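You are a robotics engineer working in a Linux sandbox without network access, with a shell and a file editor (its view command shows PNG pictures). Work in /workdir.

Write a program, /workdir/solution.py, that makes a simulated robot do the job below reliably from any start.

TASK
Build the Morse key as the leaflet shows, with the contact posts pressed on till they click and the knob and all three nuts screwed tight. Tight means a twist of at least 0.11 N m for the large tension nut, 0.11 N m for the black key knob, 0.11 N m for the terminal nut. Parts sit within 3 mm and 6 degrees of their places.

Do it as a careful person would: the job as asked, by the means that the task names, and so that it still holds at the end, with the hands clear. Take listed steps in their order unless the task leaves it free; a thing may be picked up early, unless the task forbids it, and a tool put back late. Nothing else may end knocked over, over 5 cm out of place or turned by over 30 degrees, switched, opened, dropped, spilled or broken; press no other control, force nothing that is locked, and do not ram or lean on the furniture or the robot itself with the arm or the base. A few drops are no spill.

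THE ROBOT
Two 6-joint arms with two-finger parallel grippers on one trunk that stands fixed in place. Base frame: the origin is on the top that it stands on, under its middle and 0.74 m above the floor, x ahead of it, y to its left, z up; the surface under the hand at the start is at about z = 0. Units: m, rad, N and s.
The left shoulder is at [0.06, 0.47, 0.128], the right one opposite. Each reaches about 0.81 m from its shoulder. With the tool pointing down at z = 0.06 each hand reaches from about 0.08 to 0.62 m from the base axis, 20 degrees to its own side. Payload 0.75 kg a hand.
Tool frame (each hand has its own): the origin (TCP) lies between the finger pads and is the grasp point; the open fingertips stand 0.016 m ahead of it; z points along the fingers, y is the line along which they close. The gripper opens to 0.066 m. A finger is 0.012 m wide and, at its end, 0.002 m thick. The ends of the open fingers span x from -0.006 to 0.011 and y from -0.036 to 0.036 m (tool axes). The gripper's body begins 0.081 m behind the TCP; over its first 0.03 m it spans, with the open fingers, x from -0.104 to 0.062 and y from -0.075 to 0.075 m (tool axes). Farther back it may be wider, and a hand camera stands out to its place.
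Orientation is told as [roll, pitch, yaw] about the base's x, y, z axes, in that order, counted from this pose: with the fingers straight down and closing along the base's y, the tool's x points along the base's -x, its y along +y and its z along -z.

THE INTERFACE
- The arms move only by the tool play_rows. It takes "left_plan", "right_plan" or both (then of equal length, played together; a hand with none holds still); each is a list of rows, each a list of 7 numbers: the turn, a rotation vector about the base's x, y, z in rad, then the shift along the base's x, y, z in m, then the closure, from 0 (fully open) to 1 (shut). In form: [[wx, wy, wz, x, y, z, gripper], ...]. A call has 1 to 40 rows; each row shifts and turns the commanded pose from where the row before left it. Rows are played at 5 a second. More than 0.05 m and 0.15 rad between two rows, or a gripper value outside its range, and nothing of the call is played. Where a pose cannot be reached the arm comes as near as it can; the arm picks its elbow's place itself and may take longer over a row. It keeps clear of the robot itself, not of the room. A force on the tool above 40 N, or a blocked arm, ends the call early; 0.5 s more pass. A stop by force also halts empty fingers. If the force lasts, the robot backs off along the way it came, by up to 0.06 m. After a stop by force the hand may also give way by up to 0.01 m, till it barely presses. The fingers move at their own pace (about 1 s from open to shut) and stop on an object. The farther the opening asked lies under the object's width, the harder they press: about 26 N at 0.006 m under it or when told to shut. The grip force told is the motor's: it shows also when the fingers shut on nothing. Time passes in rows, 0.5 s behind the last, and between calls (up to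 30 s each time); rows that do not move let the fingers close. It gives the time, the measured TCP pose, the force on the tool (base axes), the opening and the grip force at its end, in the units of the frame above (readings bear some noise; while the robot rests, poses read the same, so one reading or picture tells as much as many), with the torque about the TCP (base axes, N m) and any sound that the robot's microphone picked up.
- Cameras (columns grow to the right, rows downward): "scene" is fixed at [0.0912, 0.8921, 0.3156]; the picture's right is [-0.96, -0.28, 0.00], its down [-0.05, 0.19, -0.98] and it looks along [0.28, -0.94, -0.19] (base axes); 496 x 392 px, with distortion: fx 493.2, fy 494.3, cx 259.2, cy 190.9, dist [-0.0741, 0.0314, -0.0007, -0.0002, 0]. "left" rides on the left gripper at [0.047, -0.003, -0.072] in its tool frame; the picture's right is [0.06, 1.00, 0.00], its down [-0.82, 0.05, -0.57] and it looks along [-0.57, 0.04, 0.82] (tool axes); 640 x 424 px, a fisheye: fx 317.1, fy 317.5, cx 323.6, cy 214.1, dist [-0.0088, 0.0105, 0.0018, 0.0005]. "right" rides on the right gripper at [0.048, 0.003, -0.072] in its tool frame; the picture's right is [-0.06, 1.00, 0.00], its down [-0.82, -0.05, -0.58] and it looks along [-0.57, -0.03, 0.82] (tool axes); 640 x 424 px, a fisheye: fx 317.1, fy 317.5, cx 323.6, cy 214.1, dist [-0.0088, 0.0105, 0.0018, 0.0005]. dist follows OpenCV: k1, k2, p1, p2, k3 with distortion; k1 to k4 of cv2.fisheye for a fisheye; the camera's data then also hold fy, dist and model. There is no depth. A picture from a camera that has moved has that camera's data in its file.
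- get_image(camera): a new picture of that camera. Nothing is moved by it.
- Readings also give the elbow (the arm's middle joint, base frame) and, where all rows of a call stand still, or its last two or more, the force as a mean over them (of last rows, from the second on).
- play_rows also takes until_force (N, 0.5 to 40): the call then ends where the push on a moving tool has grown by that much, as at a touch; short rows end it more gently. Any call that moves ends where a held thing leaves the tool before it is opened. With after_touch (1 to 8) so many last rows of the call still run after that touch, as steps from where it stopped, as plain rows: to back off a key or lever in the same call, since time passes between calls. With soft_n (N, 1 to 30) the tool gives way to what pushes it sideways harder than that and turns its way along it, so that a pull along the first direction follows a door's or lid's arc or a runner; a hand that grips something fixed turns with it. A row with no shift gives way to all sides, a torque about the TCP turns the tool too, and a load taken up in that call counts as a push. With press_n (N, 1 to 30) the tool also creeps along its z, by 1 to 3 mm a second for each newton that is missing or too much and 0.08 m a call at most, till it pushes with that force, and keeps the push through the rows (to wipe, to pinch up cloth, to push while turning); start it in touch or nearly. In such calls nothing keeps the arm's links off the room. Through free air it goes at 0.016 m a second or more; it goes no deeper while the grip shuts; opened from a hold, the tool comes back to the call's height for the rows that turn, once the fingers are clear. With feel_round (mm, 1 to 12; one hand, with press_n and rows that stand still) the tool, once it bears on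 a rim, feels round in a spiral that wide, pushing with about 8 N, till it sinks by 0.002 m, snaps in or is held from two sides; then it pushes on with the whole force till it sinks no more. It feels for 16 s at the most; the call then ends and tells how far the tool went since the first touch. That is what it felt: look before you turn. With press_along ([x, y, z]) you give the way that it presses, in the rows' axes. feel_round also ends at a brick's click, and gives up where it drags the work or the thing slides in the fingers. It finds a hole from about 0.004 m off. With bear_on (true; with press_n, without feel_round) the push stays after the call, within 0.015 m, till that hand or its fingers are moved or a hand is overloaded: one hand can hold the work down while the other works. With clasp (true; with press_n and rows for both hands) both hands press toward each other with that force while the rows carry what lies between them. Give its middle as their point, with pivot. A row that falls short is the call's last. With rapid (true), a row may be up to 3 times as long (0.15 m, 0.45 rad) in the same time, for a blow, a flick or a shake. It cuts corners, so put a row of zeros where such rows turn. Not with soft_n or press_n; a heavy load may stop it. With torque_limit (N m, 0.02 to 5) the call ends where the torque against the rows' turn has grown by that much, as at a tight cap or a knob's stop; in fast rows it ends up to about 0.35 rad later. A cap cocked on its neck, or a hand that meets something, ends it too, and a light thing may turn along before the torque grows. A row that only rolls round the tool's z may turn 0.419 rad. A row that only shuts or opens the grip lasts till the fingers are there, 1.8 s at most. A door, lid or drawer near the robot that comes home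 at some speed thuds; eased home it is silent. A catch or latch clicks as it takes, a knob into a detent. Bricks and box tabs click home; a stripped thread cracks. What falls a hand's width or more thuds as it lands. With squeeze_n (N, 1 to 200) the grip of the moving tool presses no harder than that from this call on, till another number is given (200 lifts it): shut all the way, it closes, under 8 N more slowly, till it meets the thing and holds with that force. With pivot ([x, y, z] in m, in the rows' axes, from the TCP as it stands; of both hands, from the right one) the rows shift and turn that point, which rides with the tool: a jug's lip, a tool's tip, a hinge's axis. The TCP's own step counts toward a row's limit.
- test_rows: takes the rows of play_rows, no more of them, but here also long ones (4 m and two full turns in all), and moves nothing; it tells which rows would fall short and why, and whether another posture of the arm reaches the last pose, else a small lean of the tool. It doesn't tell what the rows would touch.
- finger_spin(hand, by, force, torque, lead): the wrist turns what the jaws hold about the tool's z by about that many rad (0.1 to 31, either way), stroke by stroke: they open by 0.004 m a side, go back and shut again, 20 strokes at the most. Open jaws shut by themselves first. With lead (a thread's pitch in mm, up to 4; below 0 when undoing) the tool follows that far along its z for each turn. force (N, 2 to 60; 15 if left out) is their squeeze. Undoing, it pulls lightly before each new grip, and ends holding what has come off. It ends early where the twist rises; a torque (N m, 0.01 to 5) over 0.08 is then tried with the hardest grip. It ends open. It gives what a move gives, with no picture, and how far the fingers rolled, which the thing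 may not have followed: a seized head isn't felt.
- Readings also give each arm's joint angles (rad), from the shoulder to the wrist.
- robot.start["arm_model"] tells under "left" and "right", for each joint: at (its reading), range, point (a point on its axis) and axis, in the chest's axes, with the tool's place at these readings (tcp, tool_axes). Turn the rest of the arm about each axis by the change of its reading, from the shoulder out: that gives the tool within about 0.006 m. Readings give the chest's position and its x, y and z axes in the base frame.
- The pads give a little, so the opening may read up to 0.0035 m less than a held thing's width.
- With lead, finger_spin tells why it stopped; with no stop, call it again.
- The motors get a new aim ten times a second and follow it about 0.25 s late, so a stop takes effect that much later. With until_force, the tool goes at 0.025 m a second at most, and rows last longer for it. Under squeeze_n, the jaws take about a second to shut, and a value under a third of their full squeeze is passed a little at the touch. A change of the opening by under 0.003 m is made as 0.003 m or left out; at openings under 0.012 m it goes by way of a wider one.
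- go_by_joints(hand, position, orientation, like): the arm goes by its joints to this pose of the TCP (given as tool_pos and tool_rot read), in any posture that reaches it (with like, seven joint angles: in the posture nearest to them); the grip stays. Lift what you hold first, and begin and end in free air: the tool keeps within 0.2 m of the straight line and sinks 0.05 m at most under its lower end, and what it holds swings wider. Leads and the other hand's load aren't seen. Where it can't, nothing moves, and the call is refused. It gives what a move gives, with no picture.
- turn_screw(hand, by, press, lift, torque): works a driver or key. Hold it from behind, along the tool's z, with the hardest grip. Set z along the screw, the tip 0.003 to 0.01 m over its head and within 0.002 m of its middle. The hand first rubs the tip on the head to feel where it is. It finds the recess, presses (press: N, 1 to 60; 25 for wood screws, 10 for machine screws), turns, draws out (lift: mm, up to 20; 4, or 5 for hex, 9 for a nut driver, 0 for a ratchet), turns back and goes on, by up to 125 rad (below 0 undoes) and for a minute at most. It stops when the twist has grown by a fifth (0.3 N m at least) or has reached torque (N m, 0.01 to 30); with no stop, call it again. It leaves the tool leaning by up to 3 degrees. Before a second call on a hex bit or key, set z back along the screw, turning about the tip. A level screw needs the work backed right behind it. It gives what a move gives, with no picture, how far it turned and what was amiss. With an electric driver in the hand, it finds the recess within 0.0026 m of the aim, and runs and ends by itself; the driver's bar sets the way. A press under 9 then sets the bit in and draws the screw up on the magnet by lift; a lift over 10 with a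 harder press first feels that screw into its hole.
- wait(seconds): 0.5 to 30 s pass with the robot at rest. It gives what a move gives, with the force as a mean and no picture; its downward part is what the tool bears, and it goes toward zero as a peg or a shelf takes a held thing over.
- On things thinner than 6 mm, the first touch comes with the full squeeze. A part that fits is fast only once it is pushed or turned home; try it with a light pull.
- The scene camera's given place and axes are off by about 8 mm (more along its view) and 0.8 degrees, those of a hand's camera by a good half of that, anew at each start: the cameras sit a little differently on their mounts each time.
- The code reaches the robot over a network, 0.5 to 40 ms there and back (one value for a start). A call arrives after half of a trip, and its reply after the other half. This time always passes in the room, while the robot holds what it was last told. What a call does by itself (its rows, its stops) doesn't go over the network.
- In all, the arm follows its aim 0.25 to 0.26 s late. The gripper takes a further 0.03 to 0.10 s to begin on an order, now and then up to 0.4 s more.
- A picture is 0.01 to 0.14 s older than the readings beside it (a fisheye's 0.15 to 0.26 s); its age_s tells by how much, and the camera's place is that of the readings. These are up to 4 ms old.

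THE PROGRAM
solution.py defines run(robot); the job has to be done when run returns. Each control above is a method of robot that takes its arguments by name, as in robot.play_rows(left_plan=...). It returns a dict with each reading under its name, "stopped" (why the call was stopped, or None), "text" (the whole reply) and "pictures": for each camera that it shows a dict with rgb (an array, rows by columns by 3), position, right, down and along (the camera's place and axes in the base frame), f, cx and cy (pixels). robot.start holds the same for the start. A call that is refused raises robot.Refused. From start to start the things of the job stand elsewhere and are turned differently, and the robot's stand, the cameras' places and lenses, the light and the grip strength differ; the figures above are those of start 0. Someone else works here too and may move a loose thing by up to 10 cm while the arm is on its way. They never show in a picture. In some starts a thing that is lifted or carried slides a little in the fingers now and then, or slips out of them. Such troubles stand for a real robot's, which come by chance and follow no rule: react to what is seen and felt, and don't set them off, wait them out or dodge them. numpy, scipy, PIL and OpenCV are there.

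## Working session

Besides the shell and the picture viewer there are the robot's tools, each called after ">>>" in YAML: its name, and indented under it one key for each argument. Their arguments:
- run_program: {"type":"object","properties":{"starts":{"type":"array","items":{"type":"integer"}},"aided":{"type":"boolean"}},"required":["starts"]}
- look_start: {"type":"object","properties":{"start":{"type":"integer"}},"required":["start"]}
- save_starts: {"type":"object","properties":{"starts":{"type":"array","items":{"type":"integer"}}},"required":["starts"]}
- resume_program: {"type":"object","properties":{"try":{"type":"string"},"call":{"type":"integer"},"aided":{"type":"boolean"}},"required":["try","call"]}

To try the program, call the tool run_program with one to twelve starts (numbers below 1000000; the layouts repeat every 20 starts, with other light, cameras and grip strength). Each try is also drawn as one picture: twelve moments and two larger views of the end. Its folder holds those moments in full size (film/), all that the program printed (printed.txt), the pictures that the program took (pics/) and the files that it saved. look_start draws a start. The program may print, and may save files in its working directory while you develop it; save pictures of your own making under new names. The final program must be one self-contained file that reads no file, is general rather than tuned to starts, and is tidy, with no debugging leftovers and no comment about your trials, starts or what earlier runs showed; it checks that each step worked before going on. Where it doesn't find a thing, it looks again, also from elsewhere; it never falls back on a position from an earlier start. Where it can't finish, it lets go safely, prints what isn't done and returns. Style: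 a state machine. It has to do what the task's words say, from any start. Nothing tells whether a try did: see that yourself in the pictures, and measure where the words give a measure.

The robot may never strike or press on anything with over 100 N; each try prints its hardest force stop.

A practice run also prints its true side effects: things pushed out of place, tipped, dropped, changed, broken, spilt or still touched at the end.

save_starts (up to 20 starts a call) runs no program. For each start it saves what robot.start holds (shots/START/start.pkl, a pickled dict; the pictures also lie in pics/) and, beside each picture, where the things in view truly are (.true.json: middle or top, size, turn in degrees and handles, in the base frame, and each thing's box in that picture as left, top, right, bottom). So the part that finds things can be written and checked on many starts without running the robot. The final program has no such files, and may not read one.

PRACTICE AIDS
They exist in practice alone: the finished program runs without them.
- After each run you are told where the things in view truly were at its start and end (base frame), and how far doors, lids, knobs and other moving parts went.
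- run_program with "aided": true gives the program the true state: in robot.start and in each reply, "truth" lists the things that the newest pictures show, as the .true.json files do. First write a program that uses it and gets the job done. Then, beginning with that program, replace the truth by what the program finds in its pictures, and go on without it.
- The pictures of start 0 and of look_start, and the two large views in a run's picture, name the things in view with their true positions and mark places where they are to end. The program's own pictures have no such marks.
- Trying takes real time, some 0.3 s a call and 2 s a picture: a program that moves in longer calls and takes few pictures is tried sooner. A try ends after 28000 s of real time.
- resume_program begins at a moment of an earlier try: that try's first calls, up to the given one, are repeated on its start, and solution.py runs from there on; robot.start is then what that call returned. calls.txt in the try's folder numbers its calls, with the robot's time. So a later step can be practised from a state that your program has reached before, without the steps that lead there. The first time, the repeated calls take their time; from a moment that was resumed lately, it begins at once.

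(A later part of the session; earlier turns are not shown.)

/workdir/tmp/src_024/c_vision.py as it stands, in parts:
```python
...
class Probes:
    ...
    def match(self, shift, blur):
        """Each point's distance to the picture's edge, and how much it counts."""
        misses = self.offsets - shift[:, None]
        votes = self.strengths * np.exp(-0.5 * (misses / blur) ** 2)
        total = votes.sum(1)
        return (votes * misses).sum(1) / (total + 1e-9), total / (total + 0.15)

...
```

View /workdir/tmp/p.png

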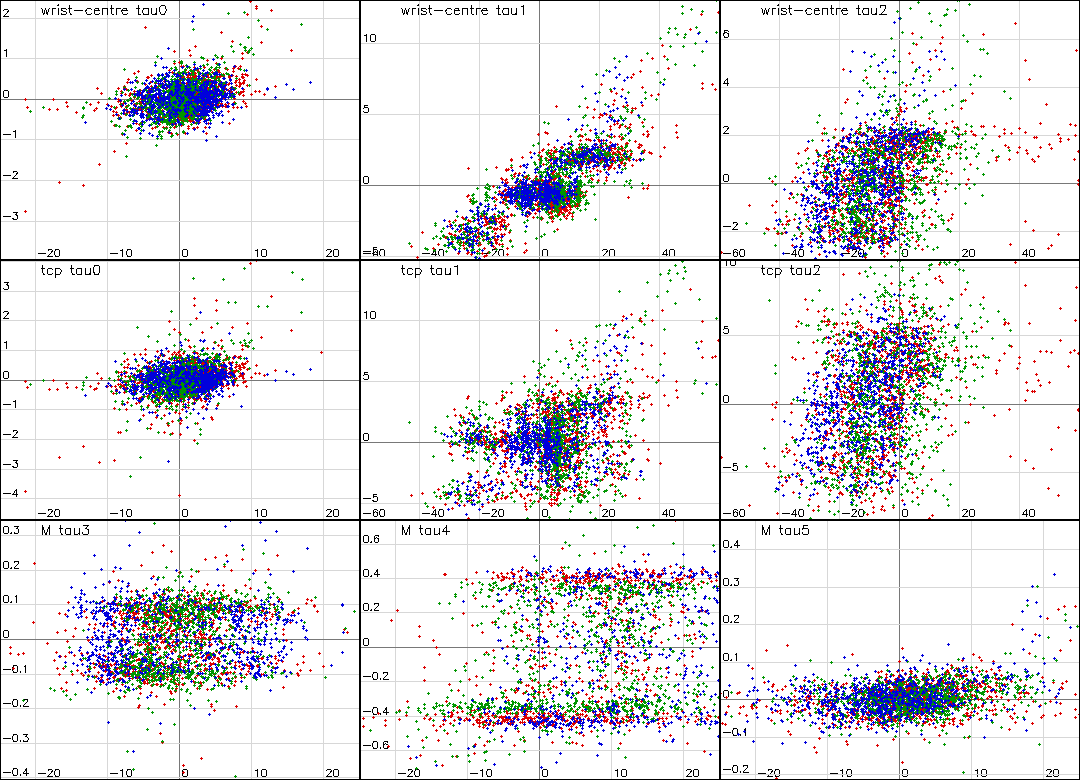

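```bash
cd /workdir && awk '/^INSERT tnut/{p=1} p{print} /^INSPECT knob/{exit}' runs/024_start39/trace.txt | grep -v " reg True" | cut -c1-130 | awk '{printf "%s%s", $0, (/^   roll/?" ;":"\n")}' | sed 's/   roll//g; s/ gap [0-9.]* \[[^]]*\]//g; s/ sim .*cpu [0-9]*//' | head -90
```

```text
INSERT tnut call 1010
   settle 3 [-0.2 0.2 -0.0 -0.7 0.6 -2.1]
   held 0.61 [0.0 0.5 -0.2 0.1 -0.0 -0.1] t0 d-24 true [-18 0 82] t2 y99
   settle 7 [-0.1 0.1 0.0 0.4 -0.3 0.9]
    push [-0 -0 -2] [0.3 -0.7 -0.8] F [9.4, -14.7, 14.9]
   lower 2 [-0.4 -0.4 0.0 -0.8 -2.5 2.9] F [9.4, -14.7, 14.9] 
    stir [-0 -0 -2] [0.1 -0.3 -0.3] F [9.6, -17.4, 15.4]
    stir [-0 -0 -2] [0.6 3.0 -3.6] F [7.6, -11.4, 15.2]
   lower 1 [-0.0 -0.3 0.2 -0.1 0.2 0.1] F [-8.5, 15.4, -3.2] 
CHECK tnut call 1031
   sight 0.79 [0.2 -0.1 -0.1 -0.4 0.1 -0.3] [-18.2 -0.5 77.0] t0 d-115 true [-18 0 77] t0 y98
APPROACH tnut call 1033
SCREW tnut call 1034
   fit tnut 0.80 [0.0 0.1 -0.0 -0.1 0.0 0.1] true [-18 0 77] t0 y98
   settle 2 [-0.6 0.5 0.1 -0.4 0.5 0.5]
   grip 20.4 27.9
   lower 1 [-0.1 -0.0 0.0 0.0 -0.2 1.6] F [7.5, -11.4, 15.3] 
 5.59 tw -0.01 at 0.89 lag 16 ;SCREW tnut call 1044
   fit tnut 0.76 [-0.2 -0.1 -0.0 -0.1 -0.1 0.1] true [-18 0 77] t0 y134
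   settle 2 [-0.8 0.1 0.0 0.2 -0.6 -0.8]
   grip 20.4 28.1
   lower 1 [-0.1 -0.0 -0.2 0.2 -0.1 1.8] F [-3.9, 6.0, 6.3] 
 5.59 tw 0.07 at 1.78 lag 1 ;SCREW tnut call 1054
   fit tnut 0.71 [-0.3 -0.1 0.0 -0.1 -0.3 0.1] true [-18 0 76] t0 y171
   settle 5 [-0.2 -0.1 0.1 0.5 -0.1 0.9]
   grip 20.0 27.6
 5.60 tw -0.03 at 2.67 lag 13 ;SCREW tnut call 1066
   fit tnut 0.78 [-0.1 -0.1 0.0 -0.1 -0.1 0.1] true [-18 0 75] t0 y-152
   settle 5 [-0.2 -0.3 -0.1 -0.4 -0.2 -0.8]
   grip 20.4 28.3
 5.60 tw 0.11 at 3.56 lag 6 ;TIGHTEN tnut call 1078
   fit tnut 0.72 [-0.1 0.1 0.0 0.1 -0.2 0.0] true [-18 0 74] t0 y-117
   settle 1 [-0.4 0.0 -0.2 0.4 -0.2 -0.4]
   grip 20.8 28.5
 0.41 tw 0.08 at 3.63 lag 10 ;TIGHTEN tnut call 1086
   fit tnut 0.73 [-0.0 0.1 0.0 -0.1 -0.4 0.1] true [-18 0 74] t0 y-141
   settle 2 [-0.2 0.0 -0.2 0.3 0.0 0.1]
   grip 20.8 27.9
 0.41 tw 0.07 at 3.69 lag 11 ;TIGHTEN tnut call 1095
   fit tnut 0.70 [0.0 -0.0 0.0 0.0 -0.4 0.0] true [-18 0 74] t0 y-164
   settle 1 [-0.2 0.0 -0.0 0.2 -0.2 0.5]
   grip 20.0 28.1
 0.41 tw 0.05 at 3.76 lag 10 ;TIGHTEN tnut call 1103
   fit tnut 0.71 [-0.0 -0.0 0.0 -0.1 -0.5 0.0] true [-18 0 74] t0 y171
   settle 0 [-0.1 0.2 -0.2 -0.1 0.4 0.8]
   grip 20.8 28.0
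 0.41 tw 0.08 at 3.82 lag 15 ;TIGHTEN tnut call 1110
   fit tnut 0.72 [0.1 0.0 0.0 -0.1 -0.5 0.0] true [-18 0 74] t0 y149
   settle 7 [-0.4 0.2 -0.1 -0.4 0.3 0.3]
   grip 20.8 28.3
 0.41 tw -0.00 at 3.89 lag 10 ;TIGHTEN tnut call 1124
   fit tnut 0.73 [0.0 0.0 0.0 -0.0 -0.6 0.0] true [-18 0 74] t0 y126
   settle 2 [-0.6 0.4 0.2 -0.4 0.6 -0.2]
   grip 20.4 27.9
 0.41 tw 0.08 at 3.95 lag 8 ;TIGHTEN tnut call 1133
   fit tnut 0.72 [-0.0 0.1 -0.0 -0.0 -0.6 0.0] true [-18 0 74] t0 y101
   settle 3 [-0.8 0.4 0.1 0.3 0.4 0.8]
   grip 20.8 28.3
 0.41 tw 0.04 at 4.02 lag 5 ;TIGHTEN tnut call 1143
   fit tnut 0.71 [0.1 -0.0 -0.0 0.0 -0.6 -0.0] true [-18 0 74] t0 y76
   settle 5 [-1.0 0.5 -0.1 0.6 0.4 -0.3]
   grip 20.8 27.9
 0.41 tw 0.05 at 4.08 lag 13 ;TIGHTEN tnut call 1155
   fit tnut 0.73 [0.1 -0.0 -0.0 0.1 -0.6 0.0] true [-18 0 74] t0 y53
   settle 4 [-0.7 0.1 -0.1 -0.1 0.4 -0.7]
   grip 20.4 28.0
 0.41 tw 0.06 at 4.15 lag 16 ;TIGHTEN tnut call 1166
   fit tnut 0.71 [0.1 -0.0 -0.0 -0.0 -0.6 0.0] true [-18 0 74] t0 y29
   settle 1 [-1.0 0.4 0.1 -0.2 0.5 -0.8]
   grip 20.8 27.8
 0.41 tw 0.09 at 4.21 lag 12 ;TIGHTEN tnut call 1174
   fit tnut 0.72 [0.0 0.0 -0.0 -0.1 -0.6 0.0] true [-18 0 74] t0 y5
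   settle 1 [-1.2 0.3 0.5 -0.2 -0.4 -0.8]
   grip 20.8 28.1
 0.41 tw 0.04 at 4.28 lag 16 ;TIGHTEN tnut call 1182
   fit tnut 0.72 [0.1 0.0 -0.0 0.0 -0.7 -0.0] true [-18 0 74] t0 y-18
   settle 3 [-0.8 -0.0 -0.1 0.1 0.5 0.3]
   grip 20.0 28.7
 0.41 tw 0.10 at 4.34 lag 12 ;CHECK tnut call 1193
   sight 0.74 [-0.1 0.4 -0.1 -0.4 0.0 1.3] [-19.2 -1.4 73.8] t0 d8 true [-18 0 74] t0 y-44
INSPECT knob call 1195
```

```bash
cd /workdir && python - <<'E'
import glob,re,numpy as np
allf=[]
for fn in sorted(glob.glob('/workdir/runs/02[34]_*/trace.txt')):
    out=[];cur=None;st=None
    for l in open(fn):
        m=re.match(r'([A-Z_]+) (\w*) call',l)
        if m:
            st=m[1]
            if st=='INSPECT': cur=None
            if st=='APPROACH' and cur is None: cur=[m[2],[],[]]; out.append(cur)
        m=re.match(r'   roll (\S+) tw (\S+) .* at (\S+) lag',l)
        if m and cur:
            (cur[1] if float(m[3])<5.7 else cur[2]).append((float(m[2]),float(m[3])))
    print(fn.split('/')[3][-2:],end=' ')
    for k,a,b in out:
        if len(a)>3:
            a=np.array(a)[:,0]; allf+=list(a-a.mean())
            first=[t for w,t in b if w>0.15]
            print('%s %.0f±%.0f seat %s n%d|'%(k,a.mean()*100,a.std()*100,first[:1],sum(1 for w,t in b if first and t>first[0])),end=' ')
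    print()
a=np.array(allf); print(len(a),a.std(),np.percentile(a,[0.1,1,50,99,99.9]))
E
awk '/^APPROACH knob/{p=1} p{print}' runs/024_start38/trace.txt | grep -E "roll|SETB|fit|sight|!!" | cut -c1-130 | tail -48 | awk '{printf "%s%s", $0, (/^   fit/?" ;":"\n")}' | sed 's/ gap [0-9.]* \[[^]]*\]//g; s/fit knob \([0-9.]*\) \[[^]]*\]/\1/'; grep -n "stopped" runs/024_start38/trace.txt
```

```text
21 nut 2±3 seat [6.06] n11| nut 3±3 seat [6.13] n4| tnut 4±4 seat [6.06] n1| knob 3±3 seat [6.13] n0| 
22 tnut 4±3 seat [6.0] n3| knob 5±4 seat [6.06] n2| nut 6±4 seat [6.06] n39| nut 4±2 seat [6.0] n15| 
23 nut 6±3 seat [6.06] n5| nut 3±2 seat [6.63] n5| tnut 3±3 seat [6.06] n2| knob 5±3 seat [6.06] n2| 
24 nut 4±3 seat [6.0] n5| nut 3±3 seat [6.06] n5| tnut 4±3 seat [6.06] n1| knob 3±3 seat [6.06] n2| 
25 nut 5±4 seat [6.06] n1| nut 4±3 seat [6.06] n10| tnut 4±4 seat [6.13] n2| knob 6±3 seat [6.06] n2| 
26 
27 nut 5±2 seat [6.0] n9| nut 5±2 seat [6.06] n10| tnut 3±3 seat [6.06] n3| knob 5±2 seat [6.06] n1| 
28 nut 4±2 seat [6.06] n7| nut 4±3 seat [6.06] n2| tnut 6±2 seat [6.06] n2| knob 4±2 seat [6.13] n2| 
29 nut 4±3 seat [6.13] n5| nut 3±3 seat [6.32] n1| tnut 4±4 seat [6.06] n10| knob 7±2 seat [6.06] n2| 
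30 nut 4±3 seat [6.0] n12| nut 4±3 seat [6.06] n11| tnut 3±3 seat [6.13] n1| knob 4±2 seat [6.13] n1| 
31 nut 3±4 seat [6.13] n1| nut 4±3 seat [6.13] n4| tnut 5±4 seat [6.06] n1| knob 4±3 seat [6.06] n1| 
32 nut 4±3 seat [6.0] n1| nut 5±3 seat [6.0] n4| tnut 4±4 seat [6.12] n2| knob 5±3 seat [6.12] n1| 
33 nut 4±2 seat [6.06] n3| nut 3±3 seat [6.0] n3| tnut 4±2 seat [6.06] n2| knob 4±3 seat [6.06] n2| 
34 nut 3±3 seat [6.06] n2| nut 4±4 seat [] n0| tnut 4±3 seat [6.13] n2| knob 3±2 seat [6.13] n1| 
35 nut 4±3 seat [6.0] n3| nut 3±3 seat [6.06] n12| tnut 5±3 seat [6.0] n3| knob 3±3 seat [6.13] n1| 
36 nut 4±4 seat [6.08] n2| nut 5±3 seat [6.0] n3| tnut 4±4 seat [6.06] n2| knob 5±2 seat [6.06] n2| 
37 nut 4±2 seat [6.13] n2| nut 4±3 seat [6.06] n2| 
38 nut 2±4 seat [6.26] n2| nut 5±2 seat [6.06] n5| tnut 2±2 seat [6.06] n2| knob 5±4 seat [] n0| 
39 nut 3±3 seat [6.69] n6| nut 3±3 seat [6.12] n2| tnut 6±4 seat [] n0| knob 3±2 seat [6.06] n2| 
40 nut 5±2 seat [6.0] n3| nut 3±2 seat [6.06] n3| tnut 4±3 seat [6.0] n2| 
46 nut 5±4 seat [6.13] n2| nut 2±3 seat [6.06] n3| tnut 2±3 seat [6.06] n3| knob 4±3 seat [6.06] n2| 
47 nut 5±3 seat [6.0] n6| nut 6±2 seat [5.93] n3| tnut 4±3 seat [6.06] n2| knob 5±3 seat [6.06] n2| 
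48 nut 4±2 seat [6.06] n3| nut 2±4 seat [6.13] n2| tnut 4±2 seat [6.13] n2| knob 4±3 seat [6.06] n1| 
50 nut 4±3 seat [6.0] n3| nut 3±2 seat [6.13] n2| tnut 3±3 seat [6.06] n2| knob 3±2 seat [6.13] n1| 
1623 0.02989869802641843 [-0.08758111 -0.0705092  -0.00034483  0.06979048  0.088336  ]
   0.70 true [-68 0 79] t0 y32 ;   roll 0.41 tw -0.01 at 2.80 lag 8
   0.69 true [-68 0 79] t0 y8 ;   roll 0.41 tw 0.06 at 2.87 lag 12
   0.68 true [-68 0 79] t0 y-15 ;   roll 0.41 tw 0.04 at 2.93 lag 8
   0.72 true [-68 0 79] t0 y-39 ;   roll 0.41 tw 0.08 at 3.00 lag 10
   0.70 true [-67 0 79] t0 y-63 ;   roll 0.41 tw 0.03 at 3.07 lag 16
   0.69 true [-67 0 79] t0 y-86 ;   roll 0.41 tw 0.06 at 3.13 lag 5
   0.71 true [-67 1 79] t0 y-111 ;   roll 0.41 tw 0.09 at 3.20 lag 8
   0.70 true [-67 1 79] t0 y-135 ;   roll 0.41 tw 0.01 at 3.26 lag -0
   0.66 true [-67 1 79] t0 y-158 ;   roll 0.41 tw 0.03 at 3.33 lag 11
   0.68 true [-67 1 79] t0 y178 ;   roll 0.41 tw 0.07 at 3.39 lag 11
   0.71 true [-67 1 79] t0 y154 ;   roll 0.41 tw 0.08 at 3.46 lag 14
   SETBACK the black key knob could not be made tight
   sight 0.73 [0.1 -0.4 0.2 -0.5 0.0 -0.3] [-68.1 0.3 79.1] t0 d161 true [-67 1 79] t0 y131
   0.76 true [-67 1 79] t0 y131 ;   roll 5.60 tw 0.00 at 4.35 lag 13
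   0.72 true [-67 1 78] t0 y171 ;   roll 3.38 tw 0.05 at 4.89 lag 22
   roll 0.41 tw 0.09 at 4.95 lag 17
   0.74 true [-68 0 77] t0 y-45 ;   roll 0.41 tw 0.07 at 5.02 lag 10
   0.78 true [-68 0 77] t0 y-65 ;   roll 0.41 tw 0.06 at 5.08 lag 7
   0.72 true [-68 0 77] t0 y-88 ;   roll 0.41 tw -0.01 at 5.15 lag 9
   roll 0.41 tw 0.07 at 5.21 lag 11
   roll 0.41 tw 0.07 at 5.28 lag 7
   roll 0.41 tw 0.04 at 5.34 lag 5
   roll 0.41 tw -0.02 at 5.41 lag 4
   roll 0.41 tw 0.08 at 5.47 lag 5
   roll 0.41 tw 0.07 at 5.54 lag 8
   roll 0.41 tw 0.07 at 5.60 lag 10
   roll 0.41 tw 0.04 at 5.67 lag 13
   roll 0.41 tw 0.05 at 5.73 lag 11
   roll 0.41 tw 0.06 at 5.80 lag 13
   roll 0.41 tw 0.04 at 5.86 lag 8
   roll 0.41 tw 0.02 at 5.93 lag 11
   roll 0.28 tw -0.04 at 5.97 lag 14
64:   !!106 heard: snap | stopped in row 1 (right hand): the force on the tool passed its limit at 43 N (the readings are from after the stop); the commanded pose is now the measured one
```

```bash
cd /workdir && cat > dev/seg.sh <<'E'
#!/bin/bash
# seg.sh run from to : condensed trace between two call numbers
awk -v a=$2 -v b=$3 '/^[A-Z_]+ .* call /{for(i=1;i<=NF;i++) if($i=="call") n=$(i+1)+0} n>=a && n<=b {print}' /workdir/runs/$1/trace.txt | grep -v " reg True" | sed 's/ sim [0-9]* real.*//; s/(the readings.*//; s/-0\.0/0/g; s/ 0\.0/ 0/g; s/\[0\.0/[0/g; s/^ *//' | cut -c1-170 | awk '/^[A-Z_]+ .* call /{printf "\n%s:", $0; next} {printf " %s;", $0}'; echo
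E
chmod +x dev/seg.sh; python dev/tight.py 024 nut | grep -A2 -E "start(34|47)"; dev/seg.sh 024_start34 440 500; echo; dev/seg.sh 024_start39 100 124;  dev/seg.sh 024_start39 440 470
```

```text
024_start34
   nut 6 6 7 8 1 3 1 5 3 4 28 <-101> 15 <+5> 27 <+3>
   nut 5 <-35> 0 <+25> 5 <+26> 7 <-52> -4 <+25> 3 <+23> 5 <+57> 3 <+18> 5 <+24> 8 <+21> 8 <+24> 11 <+23> 1 <+24> -1 <+24> 1 <+23> 8 <+23> 7 <+23> 10 <+23>
--
024_start47
   nut 8 10 <-176> 3 <+23> 9 <+23> 3 <+24> 9 <+23> 4 <+23> 2 <+22> 3 <+25> 8 <+21> 8 <+26> 8 <+29> 6 <+23> 8 <+23> <-0> 9 4 7 17 <+98> 27 <+16> 5 <-0> <+0> <-0> 19 <+3> 38 <+3> 11 <+1> 22 <-0>
   nut 8 6 5 6 7 6 5 3 16 <-146> 35 <+19> 15 <+1> 26 <+3>

CHECK nut call 449: sight 0.76 [-0.5 0 0.1 -0.2 -0.3 -0.3] [59.2 32.0 51.0] t0 d87 true [58 32 51] t0 y-123;
APPROACH nut call 451:
SCREW nut call 452: fit nut 0.79 [0 0.1 0 0.1 0 0] true [58 32 51] t0 y-123; settle 4 [-0.3 0.5 0 -0.5 -0.5 0.6]; grip 15.2 33.5; lower 1 [0.2 -0.2 0 0.9 0.3 1.9] F [15.8, 19.2, 1.1] ; !!462 stopped in row 5 (right hand): the held thing left the tool; the commanded pose is now the measured one; roll 5.60 tw 02 gap 0 [-0.2 0.4 10.3] at 0.89 lag 0; SETBACK the terminal nut jammed;
CHECK nut call 465: sight 0.82 [0.1 -0.1 -0.1 -0.1 -0.3 0.4] [57.9 33.8 51.0] t0 d-140 true [58 34 51] t0 y-129;
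APPROACH nut call 467:
SCREW nut call 468: fit nut 0.79 [0 0.1 0 -0.1 0 0.1] true [58 34 51] t0 y-129; settle 1 [-1.0 0.2 -0.2 -0.5 -0.5 -0.7]; grip 16.0 33.2; lower 1 [0.1 -0.1 0 0 0 1.9] F [17.6, 22.9, 9.2] ; roll 5.59 tw 02 gap 15.6 [3.7 -3.8 -0.4] at 1.78 lag 9;
SCREW nut call 477: fit nut 0.75 [0.1 0.1 0 -0.1 0 0.1] true [61 29 50] t0 y-107; settle 1 [0.2 -0.5 0.1 0.3 0.5 0.9]; grip 15.2 32.4; roll 5.60 tw 03 gap 15.2 [2.0 -1.7 1.3] at 2.67 lag 10;
SCREW nut call 485: fit nut 0.78 [0.1 0.1 0 -0.2 0.1 0] true [62 27 50] t0 y-71; settle 7 [0 -0.4 0 0.3 1.1 3.6]; settle 1 [-0.2 -0.3 0 0.4 0.2 -0.1]; grip 15.2 32.9; roll 5.60 tw 05 gap 15.6 [0.5 0.1 0.4] at 3.56 lag 5;
TIGHTEN nut call 500: fit nut 0.76 [0 0.1 0 0.1 -0.2 0.1] true [62 26 49] t0 y-36; settle 5 [-0.2 0.1 -0.1 -0.5 -0.1 -0.5]; grip 16.0 32.9; roll 0.41 tw 00 gap 15.6 [-0.7 0.1 0.1] at 3.63 lag 5;


CHECK post call 100: sight 0.85 [0.4 0 0 0.2 0.2 0.1] [-42.9 0.4 38.5] t0 d-97 true [-42 0 39] t0 y68; SETBACK the contact post did not click;
PRESS post call 102: settle 7 [-0.1 -0.1 0 -0.4 -0.2 1.5]; lower 1 [-0.5 0.1 0.1 0.2 -0.9 0] F [-7.0, -12.7, 6.4] ; push [-0 -0 -3] [0.6 0.8 -0.2] F [-1.1, -1.2, 13.2]; push [-0 -0 -3] [0 0.3 -0.1] F [0.9, 4.3, 19.2]; push [-0 -0 -3] [-0.1 0.2 -0.2] F [3.1, 11.7, 24.3]; push [-0 -0 -3] [-0.2 0.4 -0.1] F [3.9, 10.1, 24.3]; push [-0 -0 -3] [-0.1 0.1 -0.1] F [2.0, 8.1, 27.4]; push [-0 -0 -3] [-0.1 0 0] F [1.8, 7.9, 29.4]; push [-0 -0 -3] [0 0.1 -0.1] F [-1.9, -1.5, 31.0]; push [3 0 0] [0 0 0] F [-14.2, -28.3, 22.2]; !!122 stopped in row 1 (right hand): the force on the tool passed its limit at 40 N ; push [-1 3 0] [1.3 -0.1 0.8] F [0.6, -3.5, 2.8];
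CHECK post call 124: sight 0.70 [-0.2 0.7 0 -0.2 0.2 0.5] [-42.4 -0.2 38.9] t1 d20 true [-42 1 39] t0 y68; SETBACK the contact post did not click;

SCREW nut call 452: fit nut 0.72 [0 0 0 0.4 -0.1 0] true [58 -39 50] t0 y164; settle 7 [-0.1 0.1 -0.1 -1.7 0.7 0.4]; grip 16.0 28.0; !!464 stopped in row 7 (right hand): the force on the tool passed its limit at 40 N ; roll 5.60 tw 07 gap 16.0 [0.8 2.7 -0.3] at 2.67 lag 0; SETBACK the terminal nut jammed;
CHECK nut call 467: sight 0.81 [-0.3 0.3 -0.1 -0.1 -0.2 0.3] [56.7 -41.6 49.4] t0 d45 true [57 -40 50] t0 y51;
APPROACH nut call 469:
```

```bash
cd /workdir && python - <<'E'
import glob,re,numpy as np
for fn in sorted(glob.glob('/workdir/runs/02[34]_*/trace.txt')):
    out=[];cur=None
    for l in open(fn):
        m=re.match(r'([A-Z_]+) (\w*) call',l)
        if m:
            cur=None
            if m[2]=='post' and m[1] in('INSERT','PRESS'): cur=[m[1][0]]; out.append(cur)
            continue
        if cur is None: continue
        if 'snap' in l: cur.append('*')
        m=re.match(r' +(push|lower|stir) .*?\[(.*?)\].* F \[(.*?)\]',l)
        if m and m[1]=='push':
            F=[float(x) for x in m[3].split(',')]; v=m[2].split()
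            cur.append(('%d' if abs(float(v[2]))>1 else '~%d')%F[2])
    print(fn.split('/')[3][-2:],' | '.join(c[0]+' '+' '.join(c[1:][-10:]) for c in out if len(c)>3 or '*' in c))
E
```

```text
21 I 6 9 13 17 17 17 | P 12 13 * 18 | I 8 9 13 15 15 * 16
22 I 12 15 16 16 | P 11 14 * 16 | I 13 14 14 14 | P 13 16 * 18
23 I 13 17 17 * 17 | I 11 12 ~7 ~1 ~4 ~11 ~11 ~3 ~2 ~7 | P 9 11 ~5 ~0 ~6 ~10 ~10 ~4 ~-2 ~5 | P 13 16 * 18
24 I 11 16 * 19 | I 11 18 * 16
25 I 8 12 * 17 | I 13 16 * 16
26 
27 I 14 15 15 16 16 18 | I 9 12 18 18 * 19 | I 5 3 9 15 16 * 17
28 I 6 10 13 17 17 19 * 20 | I * 16
29 I 7 11 15 16 16 | P 10 13 * 19 | I 10 11 12 15 15 | P 13 * 15
30 I 11 16 * 18 | I 16 17 19 | P 18 20 22 ~11 ~21 ~19 ~11 ~11 * ~4
31 I 13 14 * 17 | I 7 10 15 17 * 17
32 I 14 14 17 * 21 | I 7 12 15 18 * 20
33 I 0 3 5 11 16 19 22 * 24 | I 3 7 15 14 * 18
34 I 7 6 11 12 20 * 20 | I 5 12 18 19 18 ~12 ~11 ~19 * ~16
35 I 10 16 17 18 17 17 | P 11 15 * 21 | I 11 13 13 15 13 | P 9 14 * 17
36 I 16 * 18 | I 14 16 * 16
37 I 6 9 13 16 18 21 20 | P 13 17 * 19 | I 13 16 17 * 18
38 I 6 8 15 17 18 19 | P 11 14 22 26 31 36 * -1 | I 9 10 ~9 ~5 ~8 ~12 ~9 ~5 ~0 ~3 | P 30 34 ~30 ~28 ~32 ~30 ~31 ~27 ~22 ~25 | P 24 27 32 ~28 ~26 ~31 ~31 ~30 * ~25
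39 I 10 13 16 18 17 19 22 21 ~18 | P 13 19 24 24 27 29 31 ~22 ~2 | P 14 * 18 | I 6 15 15 * 17
40 I 8 9 13 18 * 20 | I 7 9 14 16 ~9 * ~16
46 I 6 12 16 * 20 | I 15 * 15
47 I 11 13 18 20 * 22 | I 3 9 13 16 19 18 19 | P 14 15 * 17
48 I 7 12 16 17 * 17 | I 9 11 ~3 ~10 ~10 ~4 ~0 ~1 ~3 ~10 | P 10 13 ~9 ~13 ~12 ~6 ~0 ~1 ~4 ~11 | P 26 27 ~20 ~26 ~25 ~21 ~18 ~18 ~23 ~27 | P 18 21 ~12 ~19 ~20 ~14 ~11 ~11 ~13 ~20 | P 12 * 15
50 I 9 13 17 17 18 | P 13 * 16 | I 6 9 ~-3 ~7 ~8 ~4 ~-5 ~-3 ~4 ~8 | P 23 24 ~19 ~24 ~23 ~16 ~15 ~14 ~20 ~22 | P 10 11 ~1 ~9 ~11 ~4 ~-4 ~-2 ~4 ~9 | P 25 26 ~15 ~27 ~26 ~24 ~15 ~16 ~24 ~26 | P 19 22 ~10 ~21 ~18 ~10 ~10 ~11 ~11 ~22 | P 14 * 16
```

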